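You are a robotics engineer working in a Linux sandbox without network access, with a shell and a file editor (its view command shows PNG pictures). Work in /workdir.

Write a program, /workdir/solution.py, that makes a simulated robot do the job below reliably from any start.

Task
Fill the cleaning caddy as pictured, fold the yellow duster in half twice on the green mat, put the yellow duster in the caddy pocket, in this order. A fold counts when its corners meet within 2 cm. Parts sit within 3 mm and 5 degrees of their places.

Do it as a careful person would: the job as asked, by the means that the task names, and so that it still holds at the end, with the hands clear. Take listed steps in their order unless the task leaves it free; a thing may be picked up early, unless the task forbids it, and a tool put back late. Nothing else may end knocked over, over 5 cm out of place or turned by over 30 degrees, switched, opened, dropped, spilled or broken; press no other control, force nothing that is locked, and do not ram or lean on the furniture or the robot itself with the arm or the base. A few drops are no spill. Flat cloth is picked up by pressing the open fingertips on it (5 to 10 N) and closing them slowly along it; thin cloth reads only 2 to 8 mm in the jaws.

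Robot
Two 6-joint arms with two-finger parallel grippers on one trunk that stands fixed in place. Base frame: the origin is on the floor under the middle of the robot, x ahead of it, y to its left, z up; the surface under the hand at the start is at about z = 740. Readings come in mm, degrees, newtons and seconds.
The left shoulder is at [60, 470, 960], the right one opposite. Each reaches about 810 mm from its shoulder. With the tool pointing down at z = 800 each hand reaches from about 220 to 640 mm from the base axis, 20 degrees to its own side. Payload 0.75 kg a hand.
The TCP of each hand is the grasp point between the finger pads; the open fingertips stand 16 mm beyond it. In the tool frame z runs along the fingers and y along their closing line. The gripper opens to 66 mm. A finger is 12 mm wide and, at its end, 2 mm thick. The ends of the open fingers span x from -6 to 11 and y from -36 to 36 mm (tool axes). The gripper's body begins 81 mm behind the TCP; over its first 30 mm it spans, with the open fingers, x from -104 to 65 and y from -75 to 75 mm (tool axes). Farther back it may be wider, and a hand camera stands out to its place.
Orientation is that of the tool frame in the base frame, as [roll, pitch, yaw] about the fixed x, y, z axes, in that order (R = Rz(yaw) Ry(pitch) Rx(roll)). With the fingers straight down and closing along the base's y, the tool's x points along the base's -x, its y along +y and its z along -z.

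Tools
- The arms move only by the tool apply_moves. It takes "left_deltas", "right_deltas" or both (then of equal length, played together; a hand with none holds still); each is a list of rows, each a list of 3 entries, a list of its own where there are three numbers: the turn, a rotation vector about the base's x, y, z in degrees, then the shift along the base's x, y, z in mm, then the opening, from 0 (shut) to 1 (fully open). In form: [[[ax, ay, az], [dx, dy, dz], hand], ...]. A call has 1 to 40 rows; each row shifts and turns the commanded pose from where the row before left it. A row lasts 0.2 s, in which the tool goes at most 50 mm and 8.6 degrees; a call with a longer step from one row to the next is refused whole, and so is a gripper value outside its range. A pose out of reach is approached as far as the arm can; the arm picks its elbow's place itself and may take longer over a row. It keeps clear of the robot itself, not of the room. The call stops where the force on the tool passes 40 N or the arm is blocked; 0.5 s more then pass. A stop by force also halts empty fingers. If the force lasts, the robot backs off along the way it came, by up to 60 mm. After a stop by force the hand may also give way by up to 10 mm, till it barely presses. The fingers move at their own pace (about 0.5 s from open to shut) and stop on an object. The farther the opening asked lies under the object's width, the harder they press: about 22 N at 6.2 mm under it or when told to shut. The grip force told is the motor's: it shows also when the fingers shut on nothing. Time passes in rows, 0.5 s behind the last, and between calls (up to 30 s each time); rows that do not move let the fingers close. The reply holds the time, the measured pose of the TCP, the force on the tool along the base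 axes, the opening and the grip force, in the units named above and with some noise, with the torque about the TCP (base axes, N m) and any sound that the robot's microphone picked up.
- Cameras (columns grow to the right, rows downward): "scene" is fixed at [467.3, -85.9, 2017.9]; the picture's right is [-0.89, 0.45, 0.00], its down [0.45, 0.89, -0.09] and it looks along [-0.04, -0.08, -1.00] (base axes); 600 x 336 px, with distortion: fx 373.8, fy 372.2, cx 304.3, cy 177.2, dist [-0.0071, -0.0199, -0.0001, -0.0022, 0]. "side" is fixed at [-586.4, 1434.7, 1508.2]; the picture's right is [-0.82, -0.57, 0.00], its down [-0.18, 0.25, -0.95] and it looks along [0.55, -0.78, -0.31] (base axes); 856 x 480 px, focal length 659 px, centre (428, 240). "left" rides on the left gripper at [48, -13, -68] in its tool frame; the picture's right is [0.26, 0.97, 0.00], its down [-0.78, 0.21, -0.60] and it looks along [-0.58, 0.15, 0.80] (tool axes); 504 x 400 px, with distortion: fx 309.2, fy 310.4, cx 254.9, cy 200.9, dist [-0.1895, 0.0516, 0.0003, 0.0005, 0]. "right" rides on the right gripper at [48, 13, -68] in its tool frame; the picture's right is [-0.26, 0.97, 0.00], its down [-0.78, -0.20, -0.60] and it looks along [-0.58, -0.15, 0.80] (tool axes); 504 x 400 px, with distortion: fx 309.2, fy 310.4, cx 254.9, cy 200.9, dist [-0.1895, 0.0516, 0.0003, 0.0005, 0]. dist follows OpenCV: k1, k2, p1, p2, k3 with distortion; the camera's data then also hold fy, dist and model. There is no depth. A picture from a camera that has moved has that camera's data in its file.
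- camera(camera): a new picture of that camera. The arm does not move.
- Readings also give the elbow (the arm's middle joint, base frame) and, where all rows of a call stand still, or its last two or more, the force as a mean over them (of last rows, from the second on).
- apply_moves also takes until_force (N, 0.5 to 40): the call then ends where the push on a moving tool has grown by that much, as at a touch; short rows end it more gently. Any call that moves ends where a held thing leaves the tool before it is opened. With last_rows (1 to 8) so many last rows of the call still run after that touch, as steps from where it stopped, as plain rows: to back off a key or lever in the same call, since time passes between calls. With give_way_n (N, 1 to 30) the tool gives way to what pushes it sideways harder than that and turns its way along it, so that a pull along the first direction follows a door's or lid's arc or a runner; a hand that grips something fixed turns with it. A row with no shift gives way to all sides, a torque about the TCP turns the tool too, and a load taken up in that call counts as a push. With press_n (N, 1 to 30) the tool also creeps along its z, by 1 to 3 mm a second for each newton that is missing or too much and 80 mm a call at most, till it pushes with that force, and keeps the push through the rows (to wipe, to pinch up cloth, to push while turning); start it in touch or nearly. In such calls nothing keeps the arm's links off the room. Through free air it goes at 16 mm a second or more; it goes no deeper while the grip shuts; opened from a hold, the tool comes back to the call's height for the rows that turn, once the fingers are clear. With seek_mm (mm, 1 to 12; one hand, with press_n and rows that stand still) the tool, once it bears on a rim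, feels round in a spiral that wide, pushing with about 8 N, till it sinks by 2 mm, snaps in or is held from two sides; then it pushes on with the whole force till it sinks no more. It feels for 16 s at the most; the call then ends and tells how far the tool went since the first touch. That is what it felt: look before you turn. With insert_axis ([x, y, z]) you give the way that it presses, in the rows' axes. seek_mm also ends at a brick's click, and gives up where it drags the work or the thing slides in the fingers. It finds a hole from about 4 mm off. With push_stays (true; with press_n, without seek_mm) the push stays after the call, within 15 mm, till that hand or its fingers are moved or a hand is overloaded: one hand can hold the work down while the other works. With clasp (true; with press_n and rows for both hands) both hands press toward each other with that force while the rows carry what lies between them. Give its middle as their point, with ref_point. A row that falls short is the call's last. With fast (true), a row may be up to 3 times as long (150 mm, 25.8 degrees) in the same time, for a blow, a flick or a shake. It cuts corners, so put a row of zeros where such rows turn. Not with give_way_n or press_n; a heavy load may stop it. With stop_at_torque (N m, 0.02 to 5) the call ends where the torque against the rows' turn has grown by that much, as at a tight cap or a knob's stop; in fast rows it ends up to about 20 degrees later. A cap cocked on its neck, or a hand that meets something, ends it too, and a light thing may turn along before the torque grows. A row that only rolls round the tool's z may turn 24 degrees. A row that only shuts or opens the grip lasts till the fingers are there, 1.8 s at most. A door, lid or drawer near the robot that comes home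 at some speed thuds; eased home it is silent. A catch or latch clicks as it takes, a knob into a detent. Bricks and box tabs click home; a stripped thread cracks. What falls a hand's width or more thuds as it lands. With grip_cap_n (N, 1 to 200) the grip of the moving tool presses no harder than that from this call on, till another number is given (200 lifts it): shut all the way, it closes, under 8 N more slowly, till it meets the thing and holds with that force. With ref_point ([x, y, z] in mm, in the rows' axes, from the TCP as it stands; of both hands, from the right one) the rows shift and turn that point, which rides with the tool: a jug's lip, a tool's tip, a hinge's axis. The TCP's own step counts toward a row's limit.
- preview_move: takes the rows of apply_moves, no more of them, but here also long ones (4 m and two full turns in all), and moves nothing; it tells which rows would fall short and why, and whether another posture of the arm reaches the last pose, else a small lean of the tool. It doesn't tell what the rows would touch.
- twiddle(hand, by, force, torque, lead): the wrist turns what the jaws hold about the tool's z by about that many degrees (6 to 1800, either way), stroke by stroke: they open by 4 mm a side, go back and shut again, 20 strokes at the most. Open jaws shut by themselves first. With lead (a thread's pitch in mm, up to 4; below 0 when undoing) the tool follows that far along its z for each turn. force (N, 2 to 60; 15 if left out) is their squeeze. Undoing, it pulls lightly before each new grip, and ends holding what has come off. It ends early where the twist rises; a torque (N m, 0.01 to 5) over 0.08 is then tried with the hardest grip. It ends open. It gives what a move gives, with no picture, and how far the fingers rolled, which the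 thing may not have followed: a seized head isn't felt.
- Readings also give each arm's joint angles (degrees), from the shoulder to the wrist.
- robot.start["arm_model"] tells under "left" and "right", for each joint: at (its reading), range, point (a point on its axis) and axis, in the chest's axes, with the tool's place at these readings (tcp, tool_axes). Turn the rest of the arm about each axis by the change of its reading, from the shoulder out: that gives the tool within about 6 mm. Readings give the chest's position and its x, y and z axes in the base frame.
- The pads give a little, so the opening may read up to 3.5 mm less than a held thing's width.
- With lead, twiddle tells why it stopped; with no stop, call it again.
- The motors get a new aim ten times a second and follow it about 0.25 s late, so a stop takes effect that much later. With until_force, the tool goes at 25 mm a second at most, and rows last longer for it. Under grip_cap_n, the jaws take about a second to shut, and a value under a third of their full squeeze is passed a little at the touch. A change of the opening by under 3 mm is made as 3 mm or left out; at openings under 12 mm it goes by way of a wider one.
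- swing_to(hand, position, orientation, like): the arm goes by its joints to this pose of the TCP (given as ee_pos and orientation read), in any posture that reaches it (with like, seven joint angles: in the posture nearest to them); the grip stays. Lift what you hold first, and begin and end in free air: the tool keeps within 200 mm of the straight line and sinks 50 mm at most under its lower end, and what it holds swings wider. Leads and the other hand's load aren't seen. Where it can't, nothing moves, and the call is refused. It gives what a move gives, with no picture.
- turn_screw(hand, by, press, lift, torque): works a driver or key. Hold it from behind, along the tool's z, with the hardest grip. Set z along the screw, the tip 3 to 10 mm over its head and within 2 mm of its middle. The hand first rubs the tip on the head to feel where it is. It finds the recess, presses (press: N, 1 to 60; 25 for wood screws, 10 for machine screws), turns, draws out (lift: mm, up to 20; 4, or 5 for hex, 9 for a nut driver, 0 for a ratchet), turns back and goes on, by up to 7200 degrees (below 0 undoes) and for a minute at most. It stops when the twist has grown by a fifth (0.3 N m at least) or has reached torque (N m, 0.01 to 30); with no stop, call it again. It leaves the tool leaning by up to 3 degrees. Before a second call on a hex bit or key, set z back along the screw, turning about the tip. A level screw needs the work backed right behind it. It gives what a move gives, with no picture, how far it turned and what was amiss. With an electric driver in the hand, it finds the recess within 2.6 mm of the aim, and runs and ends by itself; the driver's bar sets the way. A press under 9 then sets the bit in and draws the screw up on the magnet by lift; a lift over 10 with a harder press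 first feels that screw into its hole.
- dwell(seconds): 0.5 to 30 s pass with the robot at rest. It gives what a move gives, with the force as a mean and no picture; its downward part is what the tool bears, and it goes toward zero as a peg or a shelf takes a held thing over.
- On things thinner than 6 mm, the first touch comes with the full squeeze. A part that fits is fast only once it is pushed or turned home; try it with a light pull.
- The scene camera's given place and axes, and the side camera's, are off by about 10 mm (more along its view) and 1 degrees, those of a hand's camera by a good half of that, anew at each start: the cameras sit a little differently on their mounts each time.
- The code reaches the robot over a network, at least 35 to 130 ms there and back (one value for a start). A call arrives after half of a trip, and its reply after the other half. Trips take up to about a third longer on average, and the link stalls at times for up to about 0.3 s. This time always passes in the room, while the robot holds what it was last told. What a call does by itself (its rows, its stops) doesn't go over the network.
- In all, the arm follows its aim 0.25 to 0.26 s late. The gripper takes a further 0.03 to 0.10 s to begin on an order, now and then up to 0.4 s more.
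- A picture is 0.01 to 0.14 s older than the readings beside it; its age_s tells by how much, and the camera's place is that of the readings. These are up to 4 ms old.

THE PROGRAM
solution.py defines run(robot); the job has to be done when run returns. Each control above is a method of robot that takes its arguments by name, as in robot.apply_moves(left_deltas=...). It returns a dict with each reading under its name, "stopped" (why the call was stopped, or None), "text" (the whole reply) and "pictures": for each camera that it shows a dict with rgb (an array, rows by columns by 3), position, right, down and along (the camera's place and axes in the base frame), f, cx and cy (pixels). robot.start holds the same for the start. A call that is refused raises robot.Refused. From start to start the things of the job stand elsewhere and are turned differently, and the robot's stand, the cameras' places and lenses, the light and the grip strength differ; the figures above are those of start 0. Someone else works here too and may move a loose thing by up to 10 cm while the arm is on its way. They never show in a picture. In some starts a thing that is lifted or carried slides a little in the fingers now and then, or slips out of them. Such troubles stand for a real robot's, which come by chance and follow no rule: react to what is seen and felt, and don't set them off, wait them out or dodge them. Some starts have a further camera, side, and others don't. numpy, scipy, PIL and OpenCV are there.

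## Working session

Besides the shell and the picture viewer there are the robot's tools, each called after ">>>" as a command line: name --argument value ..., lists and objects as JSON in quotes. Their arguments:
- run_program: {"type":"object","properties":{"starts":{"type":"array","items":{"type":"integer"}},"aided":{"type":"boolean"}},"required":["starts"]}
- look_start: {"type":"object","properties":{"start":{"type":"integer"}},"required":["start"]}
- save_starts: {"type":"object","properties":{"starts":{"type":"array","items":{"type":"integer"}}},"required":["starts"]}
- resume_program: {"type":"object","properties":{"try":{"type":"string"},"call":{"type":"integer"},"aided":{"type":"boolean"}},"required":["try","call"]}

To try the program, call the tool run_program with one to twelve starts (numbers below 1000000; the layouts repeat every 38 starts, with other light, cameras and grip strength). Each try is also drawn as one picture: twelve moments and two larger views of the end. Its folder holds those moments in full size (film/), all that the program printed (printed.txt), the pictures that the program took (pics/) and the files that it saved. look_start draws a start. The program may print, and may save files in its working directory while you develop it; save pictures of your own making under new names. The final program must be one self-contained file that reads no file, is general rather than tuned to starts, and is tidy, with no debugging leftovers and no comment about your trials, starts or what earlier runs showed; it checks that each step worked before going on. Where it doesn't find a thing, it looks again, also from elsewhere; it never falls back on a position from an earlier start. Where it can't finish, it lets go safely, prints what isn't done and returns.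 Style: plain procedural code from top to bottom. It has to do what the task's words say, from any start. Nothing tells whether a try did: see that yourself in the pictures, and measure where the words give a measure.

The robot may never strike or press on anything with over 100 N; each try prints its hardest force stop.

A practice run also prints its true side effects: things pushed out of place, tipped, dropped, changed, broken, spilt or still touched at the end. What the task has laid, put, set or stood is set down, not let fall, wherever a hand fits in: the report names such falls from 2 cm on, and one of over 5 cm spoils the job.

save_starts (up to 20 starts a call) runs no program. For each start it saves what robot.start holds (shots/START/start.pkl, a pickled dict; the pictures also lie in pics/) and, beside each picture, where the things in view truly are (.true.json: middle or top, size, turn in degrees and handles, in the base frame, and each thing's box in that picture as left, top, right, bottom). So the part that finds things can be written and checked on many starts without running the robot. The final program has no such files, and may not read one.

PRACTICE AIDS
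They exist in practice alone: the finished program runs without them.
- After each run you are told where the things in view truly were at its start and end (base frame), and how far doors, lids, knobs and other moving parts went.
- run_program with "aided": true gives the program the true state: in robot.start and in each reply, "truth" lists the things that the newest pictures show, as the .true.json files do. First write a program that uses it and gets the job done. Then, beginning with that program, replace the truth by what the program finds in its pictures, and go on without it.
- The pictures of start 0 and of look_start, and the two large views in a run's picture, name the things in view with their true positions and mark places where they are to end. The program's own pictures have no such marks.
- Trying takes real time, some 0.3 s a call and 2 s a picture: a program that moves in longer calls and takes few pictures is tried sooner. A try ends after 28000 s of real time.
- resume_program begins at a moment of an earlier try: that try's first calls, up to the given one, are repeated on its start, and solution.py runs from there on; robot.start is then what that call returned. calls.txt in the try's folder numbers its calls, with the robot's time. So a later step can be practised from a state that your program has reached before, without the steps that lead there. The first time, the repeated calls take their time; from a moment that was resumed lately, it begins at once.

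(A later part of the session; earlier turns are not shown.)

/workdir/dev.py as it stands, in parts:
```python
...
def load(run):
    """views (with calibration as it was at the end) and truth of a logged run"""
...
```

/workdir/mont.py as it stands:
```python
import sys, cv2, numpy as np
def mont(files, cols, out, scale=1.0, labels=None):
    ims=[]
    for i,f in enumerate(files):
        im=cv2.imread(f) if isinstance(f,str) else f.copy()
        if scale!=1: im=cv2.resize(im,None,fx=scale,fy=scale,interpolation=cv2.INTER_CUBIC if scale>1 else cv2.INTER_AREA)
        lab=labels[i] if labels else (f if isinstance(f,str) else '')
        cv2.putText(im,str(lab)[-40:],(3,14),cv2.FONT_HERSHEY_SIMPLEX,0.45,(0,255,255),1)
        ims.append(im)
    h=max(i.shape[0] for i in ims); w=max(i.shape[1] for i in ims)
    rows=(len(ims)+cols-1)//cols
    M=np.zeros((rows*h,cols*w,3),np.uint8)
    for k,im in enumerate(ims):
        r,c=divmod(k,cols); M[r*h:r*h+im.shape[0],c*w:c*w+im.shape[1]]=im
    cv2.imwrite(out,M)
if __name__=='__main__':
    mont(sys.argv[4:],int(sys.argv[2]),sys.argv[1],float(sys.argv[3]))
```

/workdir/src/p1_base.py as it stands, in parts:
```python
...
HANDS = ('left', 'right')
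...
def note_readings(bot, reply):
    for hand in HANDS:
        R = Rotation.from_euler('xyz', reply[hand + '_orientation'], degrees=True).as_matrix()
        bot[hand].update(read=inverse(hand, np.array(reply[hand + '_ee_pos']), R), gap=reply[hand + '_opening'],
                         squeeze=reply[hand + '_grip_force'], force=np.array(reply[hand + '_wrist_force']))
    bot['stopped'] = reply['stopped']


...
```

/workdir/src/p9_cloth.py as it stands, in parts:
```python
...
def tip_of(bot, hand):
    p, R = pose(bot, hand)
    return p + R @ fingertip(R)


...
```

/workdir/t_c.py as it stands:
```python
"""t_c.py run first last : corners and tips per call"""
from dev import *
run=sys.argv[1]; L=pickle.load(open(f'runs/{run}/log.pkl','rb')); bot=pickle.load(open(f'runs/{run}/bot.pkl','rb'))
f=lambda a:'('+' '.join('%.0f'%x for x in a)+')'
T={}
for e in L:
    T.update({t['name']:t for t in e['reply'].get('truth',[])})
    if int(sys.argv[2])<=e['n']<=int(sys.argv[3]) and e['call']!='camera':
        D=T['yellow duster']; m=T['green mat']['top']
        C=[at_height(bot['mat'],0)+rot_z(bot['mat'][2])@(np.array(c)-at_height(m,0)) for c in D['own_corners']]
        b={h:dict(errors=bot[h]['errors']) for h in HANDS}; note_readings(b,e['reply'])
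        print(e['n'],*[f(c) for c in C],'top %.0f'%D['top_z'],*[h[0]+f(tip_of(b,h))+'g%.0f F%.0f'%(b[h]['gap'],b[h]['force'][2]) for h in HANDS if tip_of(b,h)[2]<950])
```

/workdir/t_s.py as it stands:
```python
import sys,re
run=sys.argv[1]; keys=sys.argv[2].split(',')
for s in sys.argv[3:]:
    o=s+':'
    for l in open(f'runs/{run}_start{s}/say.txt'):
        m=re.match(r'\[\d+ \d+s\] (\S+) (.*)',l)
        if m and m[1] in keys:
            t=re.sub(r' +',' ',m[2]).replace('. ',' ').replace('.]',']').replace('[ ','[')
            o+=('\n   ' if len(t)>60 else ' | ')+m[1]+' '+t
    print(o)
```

```bash
cd /workdir; cat src/p8_handle.py
```

```text
# ---------------------------------------------------------------- handling the parts

# Stages on the way into a hole: the share of the lean that is left and the low edge's offset, both along
# the foot's x and y, and that edge's height over the rim.
ROUND_ENTRY = [((0, 1), (0, -2), 6), ((0, 1), (0, -2), -2), ((0, 1), (0, 1.2), -3.2), ((0, 1), (0, 1.2), -6),
               ((0, .4), (0, .4), -8), ((0, 0), (0, 0), -10)]
BOX_ENTRY = [((1, 1), (-4, -2.2), 6), ((1, 1), (-4, -2.2), -2), ((1, 1), (-2, 1), -2.8), ((1, .4), (0, .6), -5),
             ((1, 0), (2, 0), -6), ((.3, 0), (2, 0), -7.5), ((0, 0), (0, 0), -10)]


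def above(bot, hand, tool, gap):
    """The nearest pose over this one at which the hand and its load are well clear of everything."""
    for rise in range(30, 200, 15):
        higher = raised(hand, *tool, tool[0][2] + rise)
        if clearance(hand, *higher, gap, obstacles(bot), bot[hand]['load']) > 22:
            break
    return higher


def withdraw(bot, hand):
    """Lift a hand, gently and straight up at first."""
    here = pose(bot, hand)
    first, last = raised(hand, *here, here[0][2] + 24), above(bot, hand, here, bot[hand]['gap'])
    follow(bot, {hand: line(hand, here, first, 6) + line(hand, first, last, 16) + [inverse(hand, *last)] * 2})


def note_hold(bot, hand, name, held):
    """Note a part's pose in the hand; its load includes room for the part to slide down."""
    points = held[0] + part_points(name) @ held[1].T
    bot[hand].update(holds=name, held=held, load=np.concatenate([points, points - 12 * pose(bot, hand)[1][2]]))


def note_release(bot, hand):
    bot['last seen'][bot[hand]['holds']] = pose(bot, hand)[0]
    bot[hand].update(holds=None, load=())


def is_gripping(arm):
    return arm['gap'] > max(arm['width'] - 22, 4) and arm['squeeze'] > 2


def in_tool_frame(view):
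    return {**view, 'p': view['mount'][0], 'R': view['mount'][1], 'open': np.ones_like(view['rgb'][..., 0])}


def marks_on(name, view, held):
    """A gripped part's exact pose in the hand, and the points on its edges that a picture shows, with their directions.

    A soft part is flattened between the pads.
    """
    part, view = PARTS[name], in_tool_frame(view)
    scale = np.array([1, (view['gap'] + 2) / part['width'] if 'soft' in part else 1, 1])
    points, along = part_edges(part, (view['p'] - held[0]) @ held[1] / scale)
    points, along = held[0] + points * scale @ held[1].T, unit(along * scale) @ held[1].T
    shown = ~meets_fingers(view['p'], points - view['p'], view['gap'], 0)
    points, along = points[shown], along[shown]
    change = fit_pose([view], lambda eye: (points, along), np.zeros(3), np.eye(3), np.array([.6, 1.2, .5, .6, .3, .6]), (8, 5, 3))[:2]
    points, along, held = change[0] + points @ change[1].T, along @ change[1].T, compose(change, held)
    pixels, _, good, _ = measure_edges(view, points, along, 5, ())
    points = view['p'] + unit(rays(view, pixels) @ view['R'].T) * norm(points - view['p'])[:, None]
    return held, ((points[good] - held[0]) @ held[1], along[good] @ held[1])


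def mark_hold(bot, hand):
    held, bot[hand]['marks'] = marks_on(bot[hand]['holds'], look(bot, hand), bot[hand]['held'])
    say('   marks', len(bot[hand]['marks'][0]), held[0] - bot[hand]['held'][0], turn_of(held[1] @ bot[hand]['held'][1].T))  # DEV
    note_hold(bot, hand, bot[hand]['holds'], held)


def fit_hold(marks, views, held, sunk=0.):
    """How well pictures bear out a part in the hand, from 0 to 1, and its pose there.

    It can slide between the pads and swing about them. So much of its foot is hidden.
    """
    centre, shown, best = invert(held)[0], marks[0][:, 2] > sunk - 3, (0, held)
    edges, views = (marks[0][shown] - centre, marks[1][shown]), [in_tool_frame(view) for view in views]
    guesses = [(0, 0, 4), (0, 0, 9), (0, 0, 16)] + [(slide, swing, 12) for swing in (0, -5, 5, -11, 11, -20, 20, -32, 32)
                                                    for slide in (0, -4, 4, -8, -13, -20)][1:]
    for count, (slide, swing, reach) in enumerate(guesses):
        R = rot_y(swing) @ held[1]
        reaches = [reach] + [r for r in (11, 7, 4, 3, 2) if r < reach]
        p, R, _, share = fit_pose(views, lambda eye: edges, R[:, 2] * slide, R, np.array([3, .3, 3, .3, 4, .3]), reaches)
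        foot = p - R @ centre
        best = max(best, (share - min(.006 * norm(foot - held[0]), .08), (foot, R)), key=lambda fit: fit[0])
        if best[0] > (.85 if count < 8 else .75):
            break
    return best


def check_hold(bot, hand, views, sunk=0.):
    """Update how the part sits in the hand: from all these pictures if they agree, else from the last."""
    arm = bot[hand]
    if not is_gripping(arm):
        raise Trouble(f'the {arm["holds"]} is not in the hand')
    share, held = fit_hold(arm['marks'], views[-1:], arm['held'], sunk)
    if len(views) > 1:
        joint = fit_hold(arm['marks'], views, arm['held'], sunk)
        share, held = joint if joint[0] > share - .08 else (share, held)
    say('   held', arm['holds'], 'gap %.1f' % arm['gap'], held[0] - arm['held'][0], turn_of(held[1] @ arm['held'][1].T), 'share %.2f' % share)  # DEV
    if share > .45:
        note_hold(bot, hand, arm['holds'], held)


def centred(name, held):
    """A part's pose once the pads have pushed it into the middle and squared it up with themselves."""
    p, R = held
    axis = unit(R[:, 2] * [1, 0, 1])
    across = np.array([0., 1., 0.])
    square = np.c_[np.cross(across, axis), across, axis]
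    turns = [square @ rot_z(angle) for angle in (0, 90, 180, 270)]
    R_new = max(turns, key=lambda t: np.trace(t.T @ R)) if 'size' in PARTS[name] else square
    height = -p @ R[:, 2]
    return (p + R[:, 2] * height) * [1, 0, 1] - axis * height, R_new


def look_closely(bot, hand, name, R):
    """Bring a part's pose up to date from a near picture; it may have been moved a little, or be gone."""
    old = bot['parts'][name]
    middle = middle_of(name, old)
    view = inspect(bot, hand, middle, R, 175, obstacles(bot), other_parts(bot, name))
    share, bot['parts'][name] = pin_down(bot, name, [view], old)
    if share < .7 and not seek_part(bot, name, [view], middle[:2] - 130, middle[:2] + 130,
                                    standing_turns(name) if is_standing(old) else lying_turns(name)) and share < .5:
        bot['last seen'][name] = middle
        del bot['parts'][name]
    if name not in bot['parts'] or norm(middle_of(name, bot['parts'][name]) - middle) > 25:
        raise Trouble(f'the {name} is not where it was')


def pick_up(bot, hand, name, grip, tool):
    """Take a part with this grip, from about this pose of the tool."""
    TAG[0] = 'pick ' + name  # DEV
    look_closely(bot, hand, name, tool[1])
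    tool = best_reach(hand, name, bot['parts'][name], grip['at'], grip['gap'], obstacles(bot, name))[1]
    if tool is None:
        raise Trouble(f'the {name} has to be taken in another way')
    travel(bot, hand, above(bot, hand, tool, grip['gap']), obstacles(bot), gap=grip['gap'])
    near = raised(hand, *tool, tool[0][2] + 24)
    follow(bot, {hand: line(hand, pose(bot, hand), near, 16) + line(hand, near, tool, 6)})
    say('   first', pose(bot, hand)[0] - tool[0])  # DEV
    settle(bot, hand, *tool, 3)
    say('   grip', hand, name, 'tilt %.0f' % np.degrees(np.arccos(-tool[1][2, 2])), grip['at'][0], 'off', pose(bot, hand)[0] - tool[0])  # DEV
    bot[hand]['width'] = grip['width']
    set_grip(bot, hand, grip['width'], 3)
    set_grip(bot, hand, 0, 2)
    note_hold(bot, hand, name, centred(name, compose(invert(pose(bot, hand)), bot['parts'].pop(name))))
    if not is_gripping(bot[hand]):
        raise Trouble(f'the fingers missed the {name}')
    mark_hold(bot, hand)
    withdraw(bot, hand)


def tool_for(bot, hand, where):
    """The tool's best pose for having the held part at a pose, or None."""
    arm, end = bot[hand], (where[0] + 4 * UP, where[1])
    return best_reach(hand, arm['holds'], end, invert(arm['held']), arm['width'] + ROOM_TO_LET_GO, obstacles(bot))[1]


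def aligned(bot, hand, where):
    """The tool's pose, turned as little as can be, for having the held part at a pose."""
    M = where[1].T @ pose(bot, hand)[1] @ bot[hand]['held'][1]
    angle = np.degrees(np.arctan2(M[1, 0] - M[0, 1], M[0, 0] + M[1, 1]))
    spin = rot_z(180 * np.round(angle / 180) if 'size' in PARTS[bot[hand]['holds']] else angle)
    return compose((where[0], where[1] @ spin), invert(bot[hand]['held']))


def carry_over(bot, hand, where):
    """Carry the held part to well above a pose, and see that it still sits fit to go there; gives the picture."""
    for _ in range(3):
        tool = tool_for(bot, hand, where)
        if tool is None:
            break
        travel(bot, hand, above(bot, hand, tool, bot[hand]['gap']), obstacles(bot), rest=2)
        view = look(bot, hand)
        check_hold(bot, hand, [view])
        p, R = aligned(bot, hand, (where[0] + 4 * UP, where[1]))
        cost = strain(hand, p, R) + crowding(hand, p, R, bot[hand]['gap'] + ROOM_TO_LET_GO, obstacles(bot))
        if norm((p - tool[0])[:2]) < 12 and cost < np.inf:
            return view
    raise Trouble(f'the {bot[hand]["holds"]} cannot be put there as it is held')


def hover(bot, hand, where, height):
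    """Lower the held part to some height over a pose, and take a picture there."""
    path = line(hand, pose(bot, hand), aligned(bot, hand, (where[0] + height * UP, where[1])), 10)
    follow(bot, {hand: path + path[-1:] * 2})
    return look(bot, hand)


def let_go(bot, hand, where, room):
    arm, name = bot[hand], bot[hand]['holds']
    note_release(bot, hand)
    bot['parts'][name] = where
    arm['grip'] = (arm['gap'] - 3) / FULL_OPENING
    set_grip(bot, hand, room + (arm['width'] if 'soft' in PARTS[name] else arm['gap'] + 1), 3)
    withdraw(bot, hand)


def set_down(bot, hand, where):
    TAG[0] = 'set ' + bot[hand]['holds']  # DEV
    views = [carry_over(bot, hand, where), hover(bot, hand, where, 18)]
    check_hold(bot, hand, views)
    p, R = aligned(bot, hand, where)
    follow(bot, {hand: line(hand, pose(bot, hand), (p + 6 * UP, R), 5) + line(hand, (p + 6 * UP, R), (p - UP, R), 2)})
    say('   set', where[0], 'off', pose(bot, hand)[0] - p, bot[hand]['force'])  # DEV
    let_go(bot, hand, where, ROOM_TO_GRIP)


def way_in(bot, rim):
    """Poses of the right tool that ease its part into a hole, from an upright pose at the rim.

    It comes down leaning, with the low edge or corner of its foot well inside the hole, slides on till that
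    meets the wall, and straightens up.
    """
    arm, best = bot['right'], (-np.inf, None)
    part, solids = PARTS[arm['holds']], other_parts(bot, arm['holds'])
    points = arm['held'][0] + part_points(arm['holds']) @ arm['held'][1].T
    slopes = np.degrees(np.arcsin(np.minimum(np.array([6., 2.3]) / part['foot'], .19)))
    for side in [(-1, -1), (-1, 1), (1, -1), (1, 1)] if 'size' in part else [rot_z(a)[:2, 0] for a in range(0, 360, 30)]:
        frame, signs = (rim[1], np.array(side)) if 'size' in part else (rim[1] @ rot_z(heading(side) - 90), np.array([0, 1]))
        low, poses = np.r_[signs * part['foot'], 0], []
        for shares, ahead, up in BOX_ENTRY if 'size' in part else ROUND_ENTRY:
            pitch, roll = signs * slopes * shares
            lean = frame @ rot_y(pitch) @ turn([-roll, 0, 0])
            foot = rim[0] + frame @ (low + np.r_[signs * ahead, up]) - lean @ low
            poses.append(compose((foot, lean @ frame.T @ rim[1]), invert(arm['held'])))
        free = min(clearance('right', *tool, arm['gap'], solids, points) for tool in poses[:4])
        towards_camera = unit(frame @ low) @ poses[-1][1][:, 0]
        merit = min(free, 10) + min(joint_room('right', *poses[0]), 6) + (2 * towards_camera if 'size' in part else abs(towards_camera))
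        best = max(best, (merit, poses), key=lambda option: option[0])
    return best[1]


def enter(bot, offset):
    """Try to get the right hand's part down into its hole, aiming off by an offset; tells whether it went in."""
    arm, home = bot['right'], seat(bot['caddy'], bot['right']['holds'])
    p, R = aligned(bot, 'right', home)
    over, *below = way_in(bot, compose((p + HOLE_DEPTH * UP + offset, R), arm['held']))
    move(bot, 'right', *over, 4)
    bias = (pose(bot, 'right')[0] - over[0]) * [.4, .4, 0]
    log = [pose(bot, 'right')[0] - over[0]]  # DEV
    for goal, turned in below:
        move(bot, 'right', goal - bias, turned, 1.5)
        log.append(np.r_[pose(bot, 'right')[0] - goal, arm['force'][2]])  # DEV
        if pose(bot, 'right')[0][2] - goal[2] + arm['force'][2] / 4 > 3.6:
            say('   STUCK', offset[:2], *log)  # DEV
            return False
    say('   IN', offset[:2], *log)  # DEV
    fingertips = np.min(finger_points(arm['gap']) @ R[2])
    move(bot, 'right', at_height((p + offset + pose(bot, 'right')[0]) / 2, max(p[2] - 1, home[0][2] + HOLE_DEPTH + 1 - fingertips)), R, 3)
    say('   down', pose(bot, 'right')[0] - p, arm['force'])  # DEV
    check_hold(bot, 'right', [look(bot, 'right')], HOLE_DEPTH + 3)
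    return is_seated(compose(pose(bot, 'right'), arm['held']), home, 7)


def is_seated(where, home, within):
    say('   seated?', where[0] - home[0], 'tilt %.1f' % np.degrees(np.arccos(min(1, where[1][:, 2] @ home[1][:, 2]))))  # DEV
    return norm(where[0] - home[0]) < within and where[1][:, 2] @ home[1][:, 2] > np.cos(np.radians(within))


def is_in_its_hole(bot, name):
    """Look at a part's hole, if need be from two more sides."""
    home, blockers = seat(bot['caddy'], name), other_parts(bot, name) + caddy_solids(bot['caddy'])
    target = middle_of(name, home) + 15 * UP
    for roll in (None, -50, 50):
        view = look(bot, 'right') if roll is None else inspect(
            bot, 'right', target, facing('right', target, 0, roll), 190, obstacles(bot), other_parts(bot, name))
        p, R, in_sight, share = fit_part(name, [view], *home, blockers, [2, 2, 2, 1, 1, 1], (10, 7, 4, 2))
        say('   check', name, 'n %d share %.2f' % (in_sight, share))  # DEV
        if in_sight > 20 and share > .55 and is_seated((p, R), home, 6):
            return True
    return False


def insert(bot):
    """Put the right hand's part into its hole, with new pictures for each try."""
    name = bot['right']['holds']
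    TAG[0] = 'insert ' + name  # DEV
    for attempt in range(8):
        views = [carry_over(bot, 'right', seat(bot['caddy'], name))]
        if not check_caddy(bot, views[0]) and attempt % 3 == 0 or attempt == 4:
            find_caddy(bot)
            continue
        views.append(hover(bot, 'right', seat(bot['caddy'], name), HOLE_DEPTH + 13))
        check_hold(bot, 'right', views)
        check_caddy(bot, views[1])
        if enter(bot, rot_z(137 * attempt)[:, 0] * 1.5 * (attempt > 1)):
            let_go(bot, 'right', seat(bot['caddy'], name), ROOM_TO_LET_GO)
            say('   END', name, truth_of(name))  # DEV
            if not is_in_its_hole(bot, name):
                del bot['parts'][name]
                raise Trouble(f'the {name} is not in its hole')
            bot['filled'].append(name)
            return
        withdraw(bot, 'right')
    raise Trouble(f'the {name} does not go into its hole')


def advance(bot, name):
    """Take a part to its hole, or if the right hand can't do that well, to a place from which it can."""
    if name not in bot['parts']:
        find_again(bot, name)
    start = bot['parts'][name]
    cost, grip, tool, _ = plan_carry(bot, 'right', name, start, [(0, seat(bot['caddy'], name))], {})
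    hand, end = 'right', None
    for lying in (False, True):
        if cost > (1e3 if lying else 5):
            ends = meeting_places(bot, name, lying)
            for carrier in HANDS:
                plan = plan_carry(bot, carrier, name, start, ends, {})
                if plan[0] + 1 < cost:
                    hand, (cost, grip, tool, end) = carrier, plan
    if grip is None:
        raise Trouble(f'there is no way to take the {name}')
    pick_up(bot, hand, name, grip, tool)
    if end is None:
        insert(bot)
    else:
        set_down(bot, hand, end)


def put_aside(bot, hand):
    """Set a part down on a free place: upright if its hold allows, else lying."""
    for lying in (False, True):
        for _, where in meeting_places(bot, bot[hand]['holds'], lying):
            if tool_for(bot, hand, where):
                make_way(bot, hand, obstacles(bot))
                return set_down(bot, hand, where)
    raise Trouble(f'there is no place for the {bot[hand]["holds"]}')


def empty_hands(bot):
    """After a mishap: lift the hands clear, and set down what they still hold."""
    for hand in HANDS:
        if bot[hand]['holds'] and not is_gripping(bot[hand]):
            note_release(bot, hand)
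        if not bot[hand]['holds']:
            set_grip(bot, hand, max(bot[hand]['gap'], bot[hand]['width']) + ROOM_TO_LET_GO)
        if clearance(hand, *pose(bot, hand), bot[hand]['gap'], obstacles(bot) + unexplored(bot), bot[hand]['load']) < 10:
            withdraw(bot, hand)
        if bot[hand]['holds']:
            put_aside(bot, hand)


def stow(bot, name):
    """Get a part into its hole, whatever mishaps there are on the way; tells whether that worked."""
    say('==', name)  # DEV
    mishap = False
    for _ in range(12):
        try:
            if mishap:
                empty_hands(bot)
            advance(bot, name)
            mishap = False
        except Trouble as trouble:
            print(f'{trouble}; trying again')
            say('TROUBLE', trouble)  # DEV
            mishap = True
        if name in bot['filled']:
            return True
    return False
```

```bash
cd /workdir; cat dev.py | head -60; tail -20 runs/034_start16/say.txt; cat > t_fs.py <<'E'
from dev import *
run=sys.argv[1]; L=pickle.load(open(f'runs/{run}/log.pkl','rb')); bot=pickle.load(open(f'runs/{run}/bot.pkl','rb'))
for e in L:
    if int(sys.argv[2])<=e['n']<=int(sys.argv[3]) and e['call']!='camera':
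        b={h:dict(errors=bot[h]['errors']) for h in HANDS}; note_readings(b,e['reply'])
        print(e['n'],e['call'],e['reply']['stopped'],[len(v) for v in e['kw'].values() if isinstance(v,list)][:1])
        for h in HANDS: print('   ',h,b[h]['read'],'aim-read',e['bot'][h]['aim']-b[h]['read'],tip_of(b,h),b[h]['force'])
E
```

```text
"""offline helpers: exec the src parts into one namespace"""
import glob,pickle,json,sys,numpy as np,cv2
np.set_printoptions(precision=2,suppress=True,linewidth=200)
for f in sorted(glob.glob('/workdir/src/p*.py')): exec(compile(open(f).read(),f,'exec'),globals())
from mont import mont
def fakebot():
    return {'gains':{},**{h:dict(errors=0*ERROR_SPREAD,gap=66.) for h in HANDS}}
def bgr(v): return np.clip(v['rgb'][...,::-1],0,255).astype(np.uint8).copy()
def dots(im,uv,col=(0,0,255),s=1,r=1):
    for u in np.asarray(uv).reshape(-1,2):
        if np.all(np.abs(u)<3000): cv2.circle(im,(int(round((u[0]+.5)*s*16-8)),int(round((u[1]+.5)*s*16-8))),int(r*16),col,-1,cv2.LINE_AA,4)
    return im
def shot(s,cam='scene'):
    st=pickle.load(open(f'/workdir/shots/{s}/start.pkl','rb'))
    T={}
    for c in ('scene','left','right','side'):
        try:
            for t in json.load(open(f'/workdir/shots/{s}/pics/000_{c}.true.json'))['things']: T[t['name']]=t
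        except FileNotFoundError: pass
    return (view_of(fakebot(),cam,st['pictures'][cam]) if cam in st['pictures'] else None),T
def load(run):
    """views (with calibration as it was at the end) and truth of a logged run"""
    L=pickle.load(open(f'/workdir/runs/{run}/log.pkl','rb')); bot=fakebot(); V=[]; T={}
    for e in L:
        if 'bot' in e:
            for h in HANDS: bot[h]['errors']=np.r_[e['bot'][h]['errors'],np.zeros(5)][:17]
            bot['mat']=e['mat']
    for e in L:
        for t in e['reply'].get('truth',[]): T.setdefault(t['name'],t)
        if e['call']=='camera':
            c=e['kw']['camera']
            for h in HANDS: bot[h]['gap']=float(e['bot'][h]['gap'])
            v=view_of(bot,c,e['reply']['pictures'][c]); v['tag']=e['tag']; v['n']=e['n']; v['truth']={t['name']:t for t in e['reply'].get('truth',[])}; V.append(v)
    return bot,V,T,L
def load8(s):
    """run 008 recalibrated with the present code (cached)"""
    import os
    bot,V,T,L=load(f'008_start{s}'); f=f'/workdir/v/cal8_{s}.pkl'
    if not os.path.exists(f):
        calibrate(bot,[v for v in V if v['tag']=='mat'],bot['mat']); pickle.dump(bot,open(f,'wb'))
    bot=pickle.load(open(f,'rb')); bot['gains']={}
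    for v in V:
        if v['camera'] in HANDS: place_camera(v,bot[v['camera']]['errors'])
    return bot,V,T
NAMES=['contact spray can','key polish bottle','swab tube','key brush','head cleaner bottle','fader grease pot','dust blower','cleaning cassette box','screen wipes pack']
def to_cal(bot,T,c):
    """truth point -> calibrated frame"""
    return at_height(bot['mat'],0)+rot_z(bot['mat'][2])@(np.array(c,float)-at_height(T['green mat']['top'],0))
def views9(run,tags=None):
    """views of a logged run with the state at the time"""
    L=pickle.load(open(f'/workdir/runs/{run}/log.pkl','rb')); V=[]; last=None
    for e in L:
        if e['call']=='camera' and (tags is None or e['tag'].startswith(tags)):
            bot=pickle.loads(e['state']); c=e['kw']['camera']
            v=view_of(bot,c,e['reply']['pictures'][c]); v.update(tag=e['tag'],n=e['n'],bot=bot,truth={t['name']:t for t in e['reply'].get('truth',[])}); V.append(v)
    return V
def say(*a): pass
def truth_off(*a): return ''
TAG=['']
def truth_of(*a): return ''
    ~~~~~~~~~~^^^^^
  File "solution.py", line 2043, in cloth_test
    fold_once(bot, see_duster(bot))
    ~~~~~~~~~^^^^^^^^^^^^^^^^^^^^^^
  File "solution.py", line 1847, in fold_once
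    halve(bot, points, {'left': 1, 'right': 1}, heading(duster['away']), crease, -15)
    ~~~~~^^^^^^^^^^^^^^^^^^^^^^^^^^^^^^^^^^^^^^^^^^^^^^^^^^^^^^^^^^^^^^^^^^^^^^^^^^^^
  File "solution.py", line 1839, in halve
    release(bot, HANDS, rot_z(towards)[:, 0])
    ~~~~~~~^^^^^^^^^^^^^^^^^^^^^^^^^^^^^^^^^^
  File "solution.py", line 1816, in release
    follow(bot, {hand: line(hand, (p, R), raised(hand, p + 15 * away, R, p[2] + 70), 8) for hand, (p, R) in poses.items()})
    ~~~~~~^^^^^^^^^^^^^^^^^^^^^^^^^^^^^^^^^^^^^^^^^^^^^^^^^^^^^^^^^^^^^^^^^^^^^^^^^^^^^^^^^^^^^^^^^^^^^^^^^^^^^^^^^^^^^^^^^
  File "solution.py", line 260, in follow
    play(bot, {hand: aims_for(hand, bot[hand], paths[hand]) for hand in paths}, grips)
    ~~~~^^^^^^^^^^^^^^^^^^^^^^^^^^^^^^^^^^^^^^^^^^^^^^^^^^^^^^^^^^^^^^^^^^^^^^^^^^^^^^
  File "solution.py", line 255, in play
    raise Trouble(reason)
<run_path>.Trouble: an arm fell short of its goal
```

```bash
cd /workdir; head -8 runs/034_start16/say.txt; python3 t_fs.py 034_start16 10 30
```

```text
[2 2s] cfg [30] [46, 0]
[49 126s] seen [277 274 278 274] 0.971
[49 126s] plan 7.2 [-5. 24.  0.] [ 25.   0. 180.]
[54 143s] stray 54
[55 154s] gaps 3.6 2.8
[62 177s] Traceback (most recent call last):
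  File "solution.py", line 1953, in run
    experiment(bot)
11 apply_moves None [34]
    left [ 54.18  42.89  31.7   -1.36 102.56  -6.01] aim-read [-0.09  0.32 -2.26  0.33  0.87  0.27] [ 384.28   34.51 1004.68] [-7.7 10.2 -4.3]
    right [-35.57 -18.39 117.07  -0.1   81.22  -0.55] aim-read [-0.11 -0.98 -0.29  0.19  0.21 -0.14] [ 270.5  -621.31 1003.58] [ 0.8 -1.1 -0.7]
13 apply_moves None [25]
    left [ 35.97  20.18 107.53  86.05  34.57  31.4 ] aim-read [ 0.11 -1.71 -0.12  0.26 -0.5   0.38] [414.06  57.8  918.13] [ 5.8 -4.3 -2.7]
    right [-35.57 -18.44 117.09  -0.1   81.25  -0.56] aim-read [-0.1  -0.93 -0.31  0.19  0.18 -0.13] [ 270.29 -621.21 1003.68] [ 1.7 -1.9  0.6]
15 apply_moves None [18]
    left [64.1  15.56 81.39 -3.46 63.67 48.62] aim-read [-0.   -1.71 -0.92 -0.06  0.08 -0.2 ] [286.25  23.55 991.91] [ 0.4 -1.2 -3.3]
    right [-35.59 -18.45 117.09  -0.1   81.27  -0.57] aim-read [-0.09 -0.91 -0.31  0.19  0.16 -0.12] [ 270.19 -621.21 1003.78] [ 1.4 -0.9 -0.7]
17 apply_moves None [13]
    left [ 62.97  21.77  98.92 -25.88  18.49 129.56] aim-read [-0.19 -0.15 -0.51 -0.12 -0.16  0.02] [341.94 -26.   907.05] [ 0.4 -1.3  3.1]
    right [-35.59 -18.46 117.07  -0.1   81.29  -0.57] aim-read [-0.09 -0.91 -0.29  0.19  0.14 -0.12] [ 270.19 -621.21 1003.88] [ 1.6 -0.2 -0.5]
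19 apply_moves None [18]
    left [ 26.44  49.24  45.51  47.24  70.   131.75] aim-read [-0.01  0.18 -1.73  0.37  0.26  0.36] [550.58  60.03 936.04] [-8.6  4.7 -1. ]
    right [-35.6  -18.54 117.12  -0.1   81.22  -0.59] aim-read [-0.08 -0.83 -0.35  0.18  0.21 -0.1 ] [ 270.08 -621.2  1003.98] [ 0.9 -0.1 -0.3]
21 apply_moves None [10]
    left [ 39.39  13.24 106.75  45.64  15.49 158.52] aim-read [ 0.13 -1.51 -0.32 -1.   -0.52  1.29] [449.22  89.38 945.92] [ 6.8 -4.7 -1.2]
    right [-35.6  -18.55 117.11  -0.1   81.24  -0.59] aim-read [-0.08 -0.82 -0.33  0.18  0.19 -0.1 ] [ 270.08 -621.2  1004.08] [ 1.9  0.1 -0.7]
23 apply_moves None [19]
    left [ 71.44  55.68  31.15 -30.98  73.25 161.75] aim-read [-0.13  0.02 -1.78 -0.4   0.41 -0.44] [ 369.38 -115.04  927.87] [-3.4 12.4 -0.7]
    right [-35.61 -18.56 117.12  -0.1   81.24  -0.6 ] aim-read [-0.06 -0.81 -0.34  0.18  0.19 -0.09] [ 269.98 -621.21 1004.08] [ 0.8 -0.6 -0.5]
25 apply_moves None [36]
    left [-35.67 -18.83 117.28  -0.1   81.55  -0.75] aim-read [-0.01 -0.54 -0.5   0.2   0.29  0.06] [ 260.85  620.67 1003.85] [4.2 2.  1.5]
    right [-35.62 -18.62 117.09  -0.1   81.32  -0.61] aim-read [-0.06 -0.75 -0.31  0.18  0.1  -0.08] [ 269.77 -621.11 1004.48] [ 1.3 -0.4  0.5]
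26 apply_moves None [40]
    left [-35.77 -18.95 117.46  -0.    81.49  -0.77] aim-read [ 0.09 -0.42 -0.68  0.1   0.35  0.08] [ 260.25  620.33 1003.43] [ 2.4  0.8 -0.1]
    right [  54.37   17.45   96.18  -42.46   65.17 -136.83] aim-read [ 16.48   6.32  -4.73  -8.39  -2.96 -25.14] [ 427.52 -180.54  939.5 ] [-3.9 -4.8  0. ]
27 apply_moves None [10]
    left [-35.76 -18.98 117.48  -0.    81.5   -0.76] aim-read [ 0.08 -0.39 -0.7   0.1   0.35  0.07] [ 260.15  620.23 1003.43] [2.6 2.  0.2]
    right [  70.7    23.7    92.79  -50.47   62.04 -161.59] aim-read [ 0.15  0.07 -1.35 -0.37  0.17 -0.39] [358.25 -58.99 924.62] [-1.7 -5.   1.2]
29 apply_moves None [18]
    left [-35.77 -19.02 117.52  -0.    81.5   -0.77] aim-read [ 0.09 -0.35 -0.74  0.1   0.34  0.08] [ 259.95  620.13 1003.43] [ 3.3  0.6 -0.3]
    right [  25.79  -33.69  142.58    2.24   19.29 -157.79] aim-read [ 0.1  -0.75 -0.09 -0.71 -0.12  0.86] [ 362.17 -317.36 1012.22] [3.8 2.7 0.9]
```

```bash
cd /workdir; python3 t_fs.py 034_start16 55 62; python3 t_c.py 034_start16 55 62
```

```text
55 apply_moves None [17]
    left [ 41.72  64.07  44.16  22.11  54.46 -48.99] aim-read [-0.02 -0.12 -1.01 -0.5   0.82  0.3 ] [498.04  -2.66 745.2 ] [ 7.9 -6.9  7. ]
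    right [ 23.91  45.23  79.08   0.56  56.05 -69.01] aim-read [ 0.1  -0.68 -0.03  0.09 -0.14  0.11] [ 520.82 -264.68  742.86] [3.1 1.9 5.9]
56 apply_moves None [40]
    left [ 43.1   28.9   84.43  31.72  69.86 -65.9 ] aim-read [ 0.15 -1.89 -0.45  0.21  0.6  -0.19] [331.86  80.4  881.76] [ 7.1 -5.9 -2.1]
    right [ 46.89  11.98 107.69  14.63  68.34 -32.42] aim-read [ 0.44 -1.84  0.48  0.43 -0.42  0.33] [ 267.34 -175.66  883.85] [ 5.4  6.2 -1. ]
57 apply_moves None [3]
    left [ 43.22  28.79  84.58  31.82  70.21 -65.9 ] aim-read [ 0.02 -1.78 -0.6   0.12  0.25 -0.18] [329.27  80.79 882.18] [ 3.5 -3.6 -2.3]
    right [ 47.21  11.51 108.2   14.81  68.05 -32.14] aim-read [ 0.12 -1.37 -0.04  0.25 -0.13  0.06] [ 264.32 -175.27  884.66] [ 4.9  5.5 -0.5]
58 apply_moves None [37]
    left [ 37.47  64.85  41.12  24.83  61.4  -73.8 ] aim-read [-0.43  0.22 -2.22 -0.13  1.03  0.37] [517.96  27.86 752.24] [-11.5   8.    2.5]
    right [ 24.43  50.5   70.42  16.48  79.5  -54.41] aim-read [-0.16  0.   -1.28 -0.01  0.38 -0.18] [ 451.85 -226.86  753.77] [-8.4 -3.2  1.7]
59 apply_moves None [2]
    left [ 37.13  65.24  40.65  24.97  61.55 -74.05] aim-read [-0.09 -0.17 -1.75 -0.27  0.89  0.62] [520.64  29.93 750.72] [ 3.6 -1.8  0.9]
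    right [ 24.31  50.83  69.85  16.46  80.1  -54.36] aim-read [-0.04 -0.32 -0.71  0.02 -0.23 -0.23] [ 452.48 -227.52  753.8 ] [-7.3 -4.1  0.7]
60 apply_moves None [9]
    left [ 36.47  66.25  25.48  23.14  74.98 -69.06] aim-read [ 0.    0.9  -3.83 -0.37  1.73  0.93] [534.23  27.8  818.65] [-9.7  7.2  1.1]
    right [ 23.3   46.74  63.63  15.91  90.34 -52.59] aim-read [-0.13 -2.39 -0.68 -0.14  0.34  0.31] [ 467.24 -231.21  821.68] [ 0.5  0.  -4.7]
61 swing_to None [3]
    left [ 36.45  66.49  25.1   22.83  75.24 -68.78] aim-read [ 0.01 -1.65 -0.07  0.31 -0.25 -0.28] [534.76  28.81 817.69] [ 7.4 -3.9 -1.1]
    right [ 23.32  46.77  63.48  15.92  90.44 -52.54] aim-read [-0.15 -2.42 -0.54 -0.15  0.24  0.26] [ 467.43 -230.9   822.08] [ 0.1  1.  -4.2]
62 swing_to None [3]
    left [ 36.45  66.49  25.1   22.83  75.24 -68.78] aim-read [ 0.01 -1.65 -0.07  0.31 -0.25 -0.28] [534.76  28.81 817.69] [ 5.4 -3.6  0.3]
    right [ 23.3   46.7   63.53  15.85  90.39 -52.55] aim-read [ 0.02 -1.13 -0.5   0.07  0.06  0.01] [ 467.66 -231.21  822.37] [-2.4 -1.5 -0.4]
55 (371 -2 743) (398 -282 744) (647 -264 743) (620 17 743) top 757 l(498 -3 745)g4 F7 r(521 -265 743)g3 F6
56 (324 92 753) (258 -181 759) (263 -185 755) (349 81 758) top 897 l(332 80 882)g2 F-2 r(267 -176 884)g3 F-1
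57 (322 93 754) (257 -180 760) (262 -185 756) (345 82 758) top 897 l(329 81 882)g2 F-2 r(264 -175 885)g3 F-0
58 (402 73 742) (329 -199 746) (329 -199 743) (421 67 743) top 767 l(518 28 752)g2 F2 r(452 -227 754)g3 F2
59 (402 73 743) (329 -199 746) (329 -199 743) (420 68 743) top 766 l(521 30 751)g26 F1 r(452 -228 754)g27 F1
60 (401 73 742) (329 -199 746) (329 -199 743) (420 68 743) top 766 l(534 28 819)g26 F1 r(467 -231 822)g27 F-5
61 (401 73 742) (329 -199 746) (329 -199 743) (420 68 743) top 766 l(535 29 818)g26 F-1 r(467 -231 822)g27 F-4
62 (401 73 742) (329 -199 746) (329 -199 743) (420 68 743) top 766 l(535 29 818)g26 F0 r(468 -231 822)g27 F-0
```

```bash
cd /workdir; python3 t_s.py 033 cfg,gaps,R1,R2,R3 $(ls -d runs/033_start* | sed 's/.*start//'); python3 t_s.py 034 cfg,gaps,R1,R2,under,R3 0 2 18 33 5 11 28 10
```

```text
100: | cfg 22 (45, 10, 6) | gaps 2.7 2.4 | R1 [12 -2] [1 -1] | gaps 6.1 4.2 | R2 [7 0 -4 0] [12 0 -1 -3] max 17 top 771 | gaps 3.7 | R3 [0 0 1 -4] [-9 0 5 4] max 15 top 773
101: | cfg 30 (45, 10, 6) | gaps 4.0 2.3 | R1 [7 -4] [3 -2] | gaps 5.9 2.0 | R2 [4 0 -7 -1] [1 0 -4 -7] max 12 top 766 | gaps 4.6 | R3 [-10 0 -1 -12] [-6 0 6 5] max 15 top 764
120: | cfg 22 (36, 10, 9) | gaps 2.3 2.1 | R1 [8 -3] [3 -2] | gaps 2.9 1.9 | R2 [8 0 -3 0] [17 0 3 6] max 20 top 767 | gaps 4.4 | R3 [-42 0 1 -4] [-88 0 0 4] max 99 top 783
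138: | cfg 30 (36, 10, 9) | gaps 3.4 4.9 | R1 [11 -3] [3 -2] | gaps 3.0 1.9 | R2 [7 0 -6 -1] [8 0 1 -3] max 15 top 763 | gaps 2.7 | R3 [-79 0 -4 -69] [-14 0 2 -21] max 80 top 802
139: | cfg 15 (36, 10, 9) | gaps 3.1 3.1 | R1 [9 -4] [3 -3] | gaps 3.1 2.0 | R2 [10 0 -4 1] [11 0 -2 2] max 19 top 766 | gaps 2.0 | R3 [-106 0 -1 -99] [-137 0 2 -44] max 175 top 784
24: | cfg 30 (36, 10, 6) | gaps 2.4 2.2 | R1 [18 -0] [2 1] | gaps 3.4 1.8 | R2 [8 0 -3 4] [8 0 0 -1] max 14 top 766 | gaps 4.4 | R3 [-8 0 0 -10] [-10 0 1 0] max 15 top 767
25: | cfg 15 (36, 10, 6) | gaps 2.4 2.2 | R1 [6 -7] [6 -6] | gaps 4.6 1.9 | R2 [3 0 -8 -2] [4 0 -10 -9] max 18 top 764 | gaps 4.8 | R3 [-6 0 -3 -10] [-2 0 14 13] max 18 top 770
44: | cfg 30 (28, 10, 5) | gaps 4.0 3.7 | R1 [8 -5] [4 -4] | gaps 3.4 1.9 | R2 [7 0 -4 1] [2 0 -3 -9] max 12 top 764 | gaps 5.3 | R3 [-29 0 2 -15] [-31 0 3 5] max 46 top 789
6: | cfg 22 (36, 10, 6) | gaps 4.3 2.9 | R1 [8 -4] [2 -4] | gaps 3.2 3.2 | R2 [8 0 -4 2] [18 0 -1 5] max 23 top 766 | gaps 4.1 | R3 [-4 0 0 -5] [-17 0 -1 -3] max 23 top 764
62: | cfg 15 (28, 10, 5) | gaps 1.8 2.2 | R1 [10 -3] [2 -1] | gaps 6.0 1.9 | R2 [9 0 -6 3] [11 0 -8 -1] max 25 top 763 | gaps 4.6 | R3 [-83 0 -8 -10] [-80 0 12 4] max 120 top 801
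63: | cfg 22 (28, 10, 5) | gaps 2.5 2.3 | R1 [8 -3] [2 -3] | gaps 4.8 2.8 | R2 [11 0 -4 1] [3 0 -4 -3] max 16 top 775 | gaps 3.0 | R3 [-38 0 6 -22] [-63 0 9 5] max 84 top 783
82: | cfg 15 (45, 10, 6) | gaps 3.3 2.3 | R1 [7 -4] [1 -4] | gaps 3.0 2.0 | R2 [8 0 -4 1] [16 0 -4 3] max 24 top 772 | gaps 4.6 | R3 [-2 0 -2 -7] [-10 0 6 3] max 21 top 776
0: | cfg [30] [46, 0] | gaps 4.9 4.2 | R1 [14 -1] [0 -1] | gaps 6.8 4.6 | R2 [3 0 -7 -3] [6 0 0 -8] max 15 | gaps 3.4 | under 0.10 [77 87 79 71] | R3 [-4 0 3 -16] [-6 0 7 11] max 22
2: | cfg [37] [46, 11] | gaps 2.0 2.2 | R1 [9 -3] [2 -3] | gaps 4.8 8.6 | R2 [12 0 -1 5] [14 0 0 0] max 19 | gaps 4.2 | under 0.08 [80 84 80 72] | R3 [-4 0 1 -16] [-15 0 4 -1] max 22
18: | cfg [30] [54, 5] | gaps 4.5 2.4 | R1 [7 -4] [4 -3] | gaps 3.5 2.1 | R2 [7 0 -7 0] [8 0 -1 -4] max 17 | gaps 4.5 | under 0.96 [2 81 79 74] | R3 [-15 0 -7 -25] [-43 0 8 3] max 52
33: | cfg [37] [54, 5] | gaps 3.9 4.9 | R1 [10 -4] [1 -2] | gaps 4.4 2.2 | R2 [8 0 -5 2] [9 0 4 -1] max 14 | gaps 4.4 | under 0.02 [79 89 80 73] | R3 [-11 0 0 -10] [-10 0 1 3] max 16
5: | cfg [37] [46, 11] | gaps 4.8 2.2 | R1 [8 -3] [1 -2] | gaps 4.3 8.4 | R2 [10 0 -1 1] [15 0 -1 2] max 19 | gaps 5.0 | under 0.04 [81 102 77 73] | R3 [4 0 3 -6] [-14 0 4 -1] max 26
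11: | cfg [30] [54, 5] | gaps 1.7 2.0 | R1 [6 -4] [1 -4] | gaps 3.1 2.0 | R2 [6 0 -6 2] [1 0 2 -4] max 12 | gaps 4.1 | under 0.04 [80 96 81 77] | R3 [-13 0 -1 -11] [-8 0 1 1] max 16
28: | cfg [30] [46, 11] | gaps 3.4 4.1 | R1 [6 -3] [-2 -3] | gaps 6.1 2.0 | R2 [8 0 -7 -2] [1 0 1 -11] max 16 | gaps 4.1 | under 0.22 [80 89 81 79] | R3 [-14 0 1 -14] [-7 0 6 9] max 20
10: | cfg [37] [54, 5] | gaps 2.0 2.3 | R1 [9 -3] [1 -3] | gaps 4.7 7.9 | R2 [11 0 -5 1] [10 0 -4 -7] max 21 | gaps 3.6 | under 0.14 [85 87 79 73] | R3 [-35 0 2 -20] [-62 0 5 3] max 76
```

```bash
cd /workdir; python3 - <<'E'
import pickle
L=pickle.load(open('runs/034_start0/log.pkl','rb'))
print([ (e['n'],e['call'][:3]) for e in L if e['tag'].endswith('3')])
for e in L[::-1]:
    t=[t for t in e['reply'].get('truth',[]) if t['name']=='yellow duster']
    if t: print(t[0]); break
E
```

```text
[(73, 'app'), (74, 'cam'), (75, 'app'), (76, 'app'), (77, 'cam'), (78, 'app'), (79, 'app'), (80, 'cam'), (81, 'app'), (82, 'app'), (83, 'app'), (84, 'app'), (85, 'app'), (86, 'app'), (87, 'app'), (88, 'cam'), (89, 'app'), (90, 'cam')]
{'name': 'yellow duster', 'centre': [422.0, -528.0, 751.0], 'corners': [[339.0, -586.0, 756.0], [477.0, -607.0, 751.0], [497.0, -467.0, 759.0], [363.0, -458.0, 757.0]], 'top_z': 772.0, 'own_corners': [[377.0, -454.0, 748.0], [370.0, -455.0, 756.0], [363.0, -458.0, 757.0], [374.0, -474.0, 747.0]], 'lies_open': 0.28}
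```

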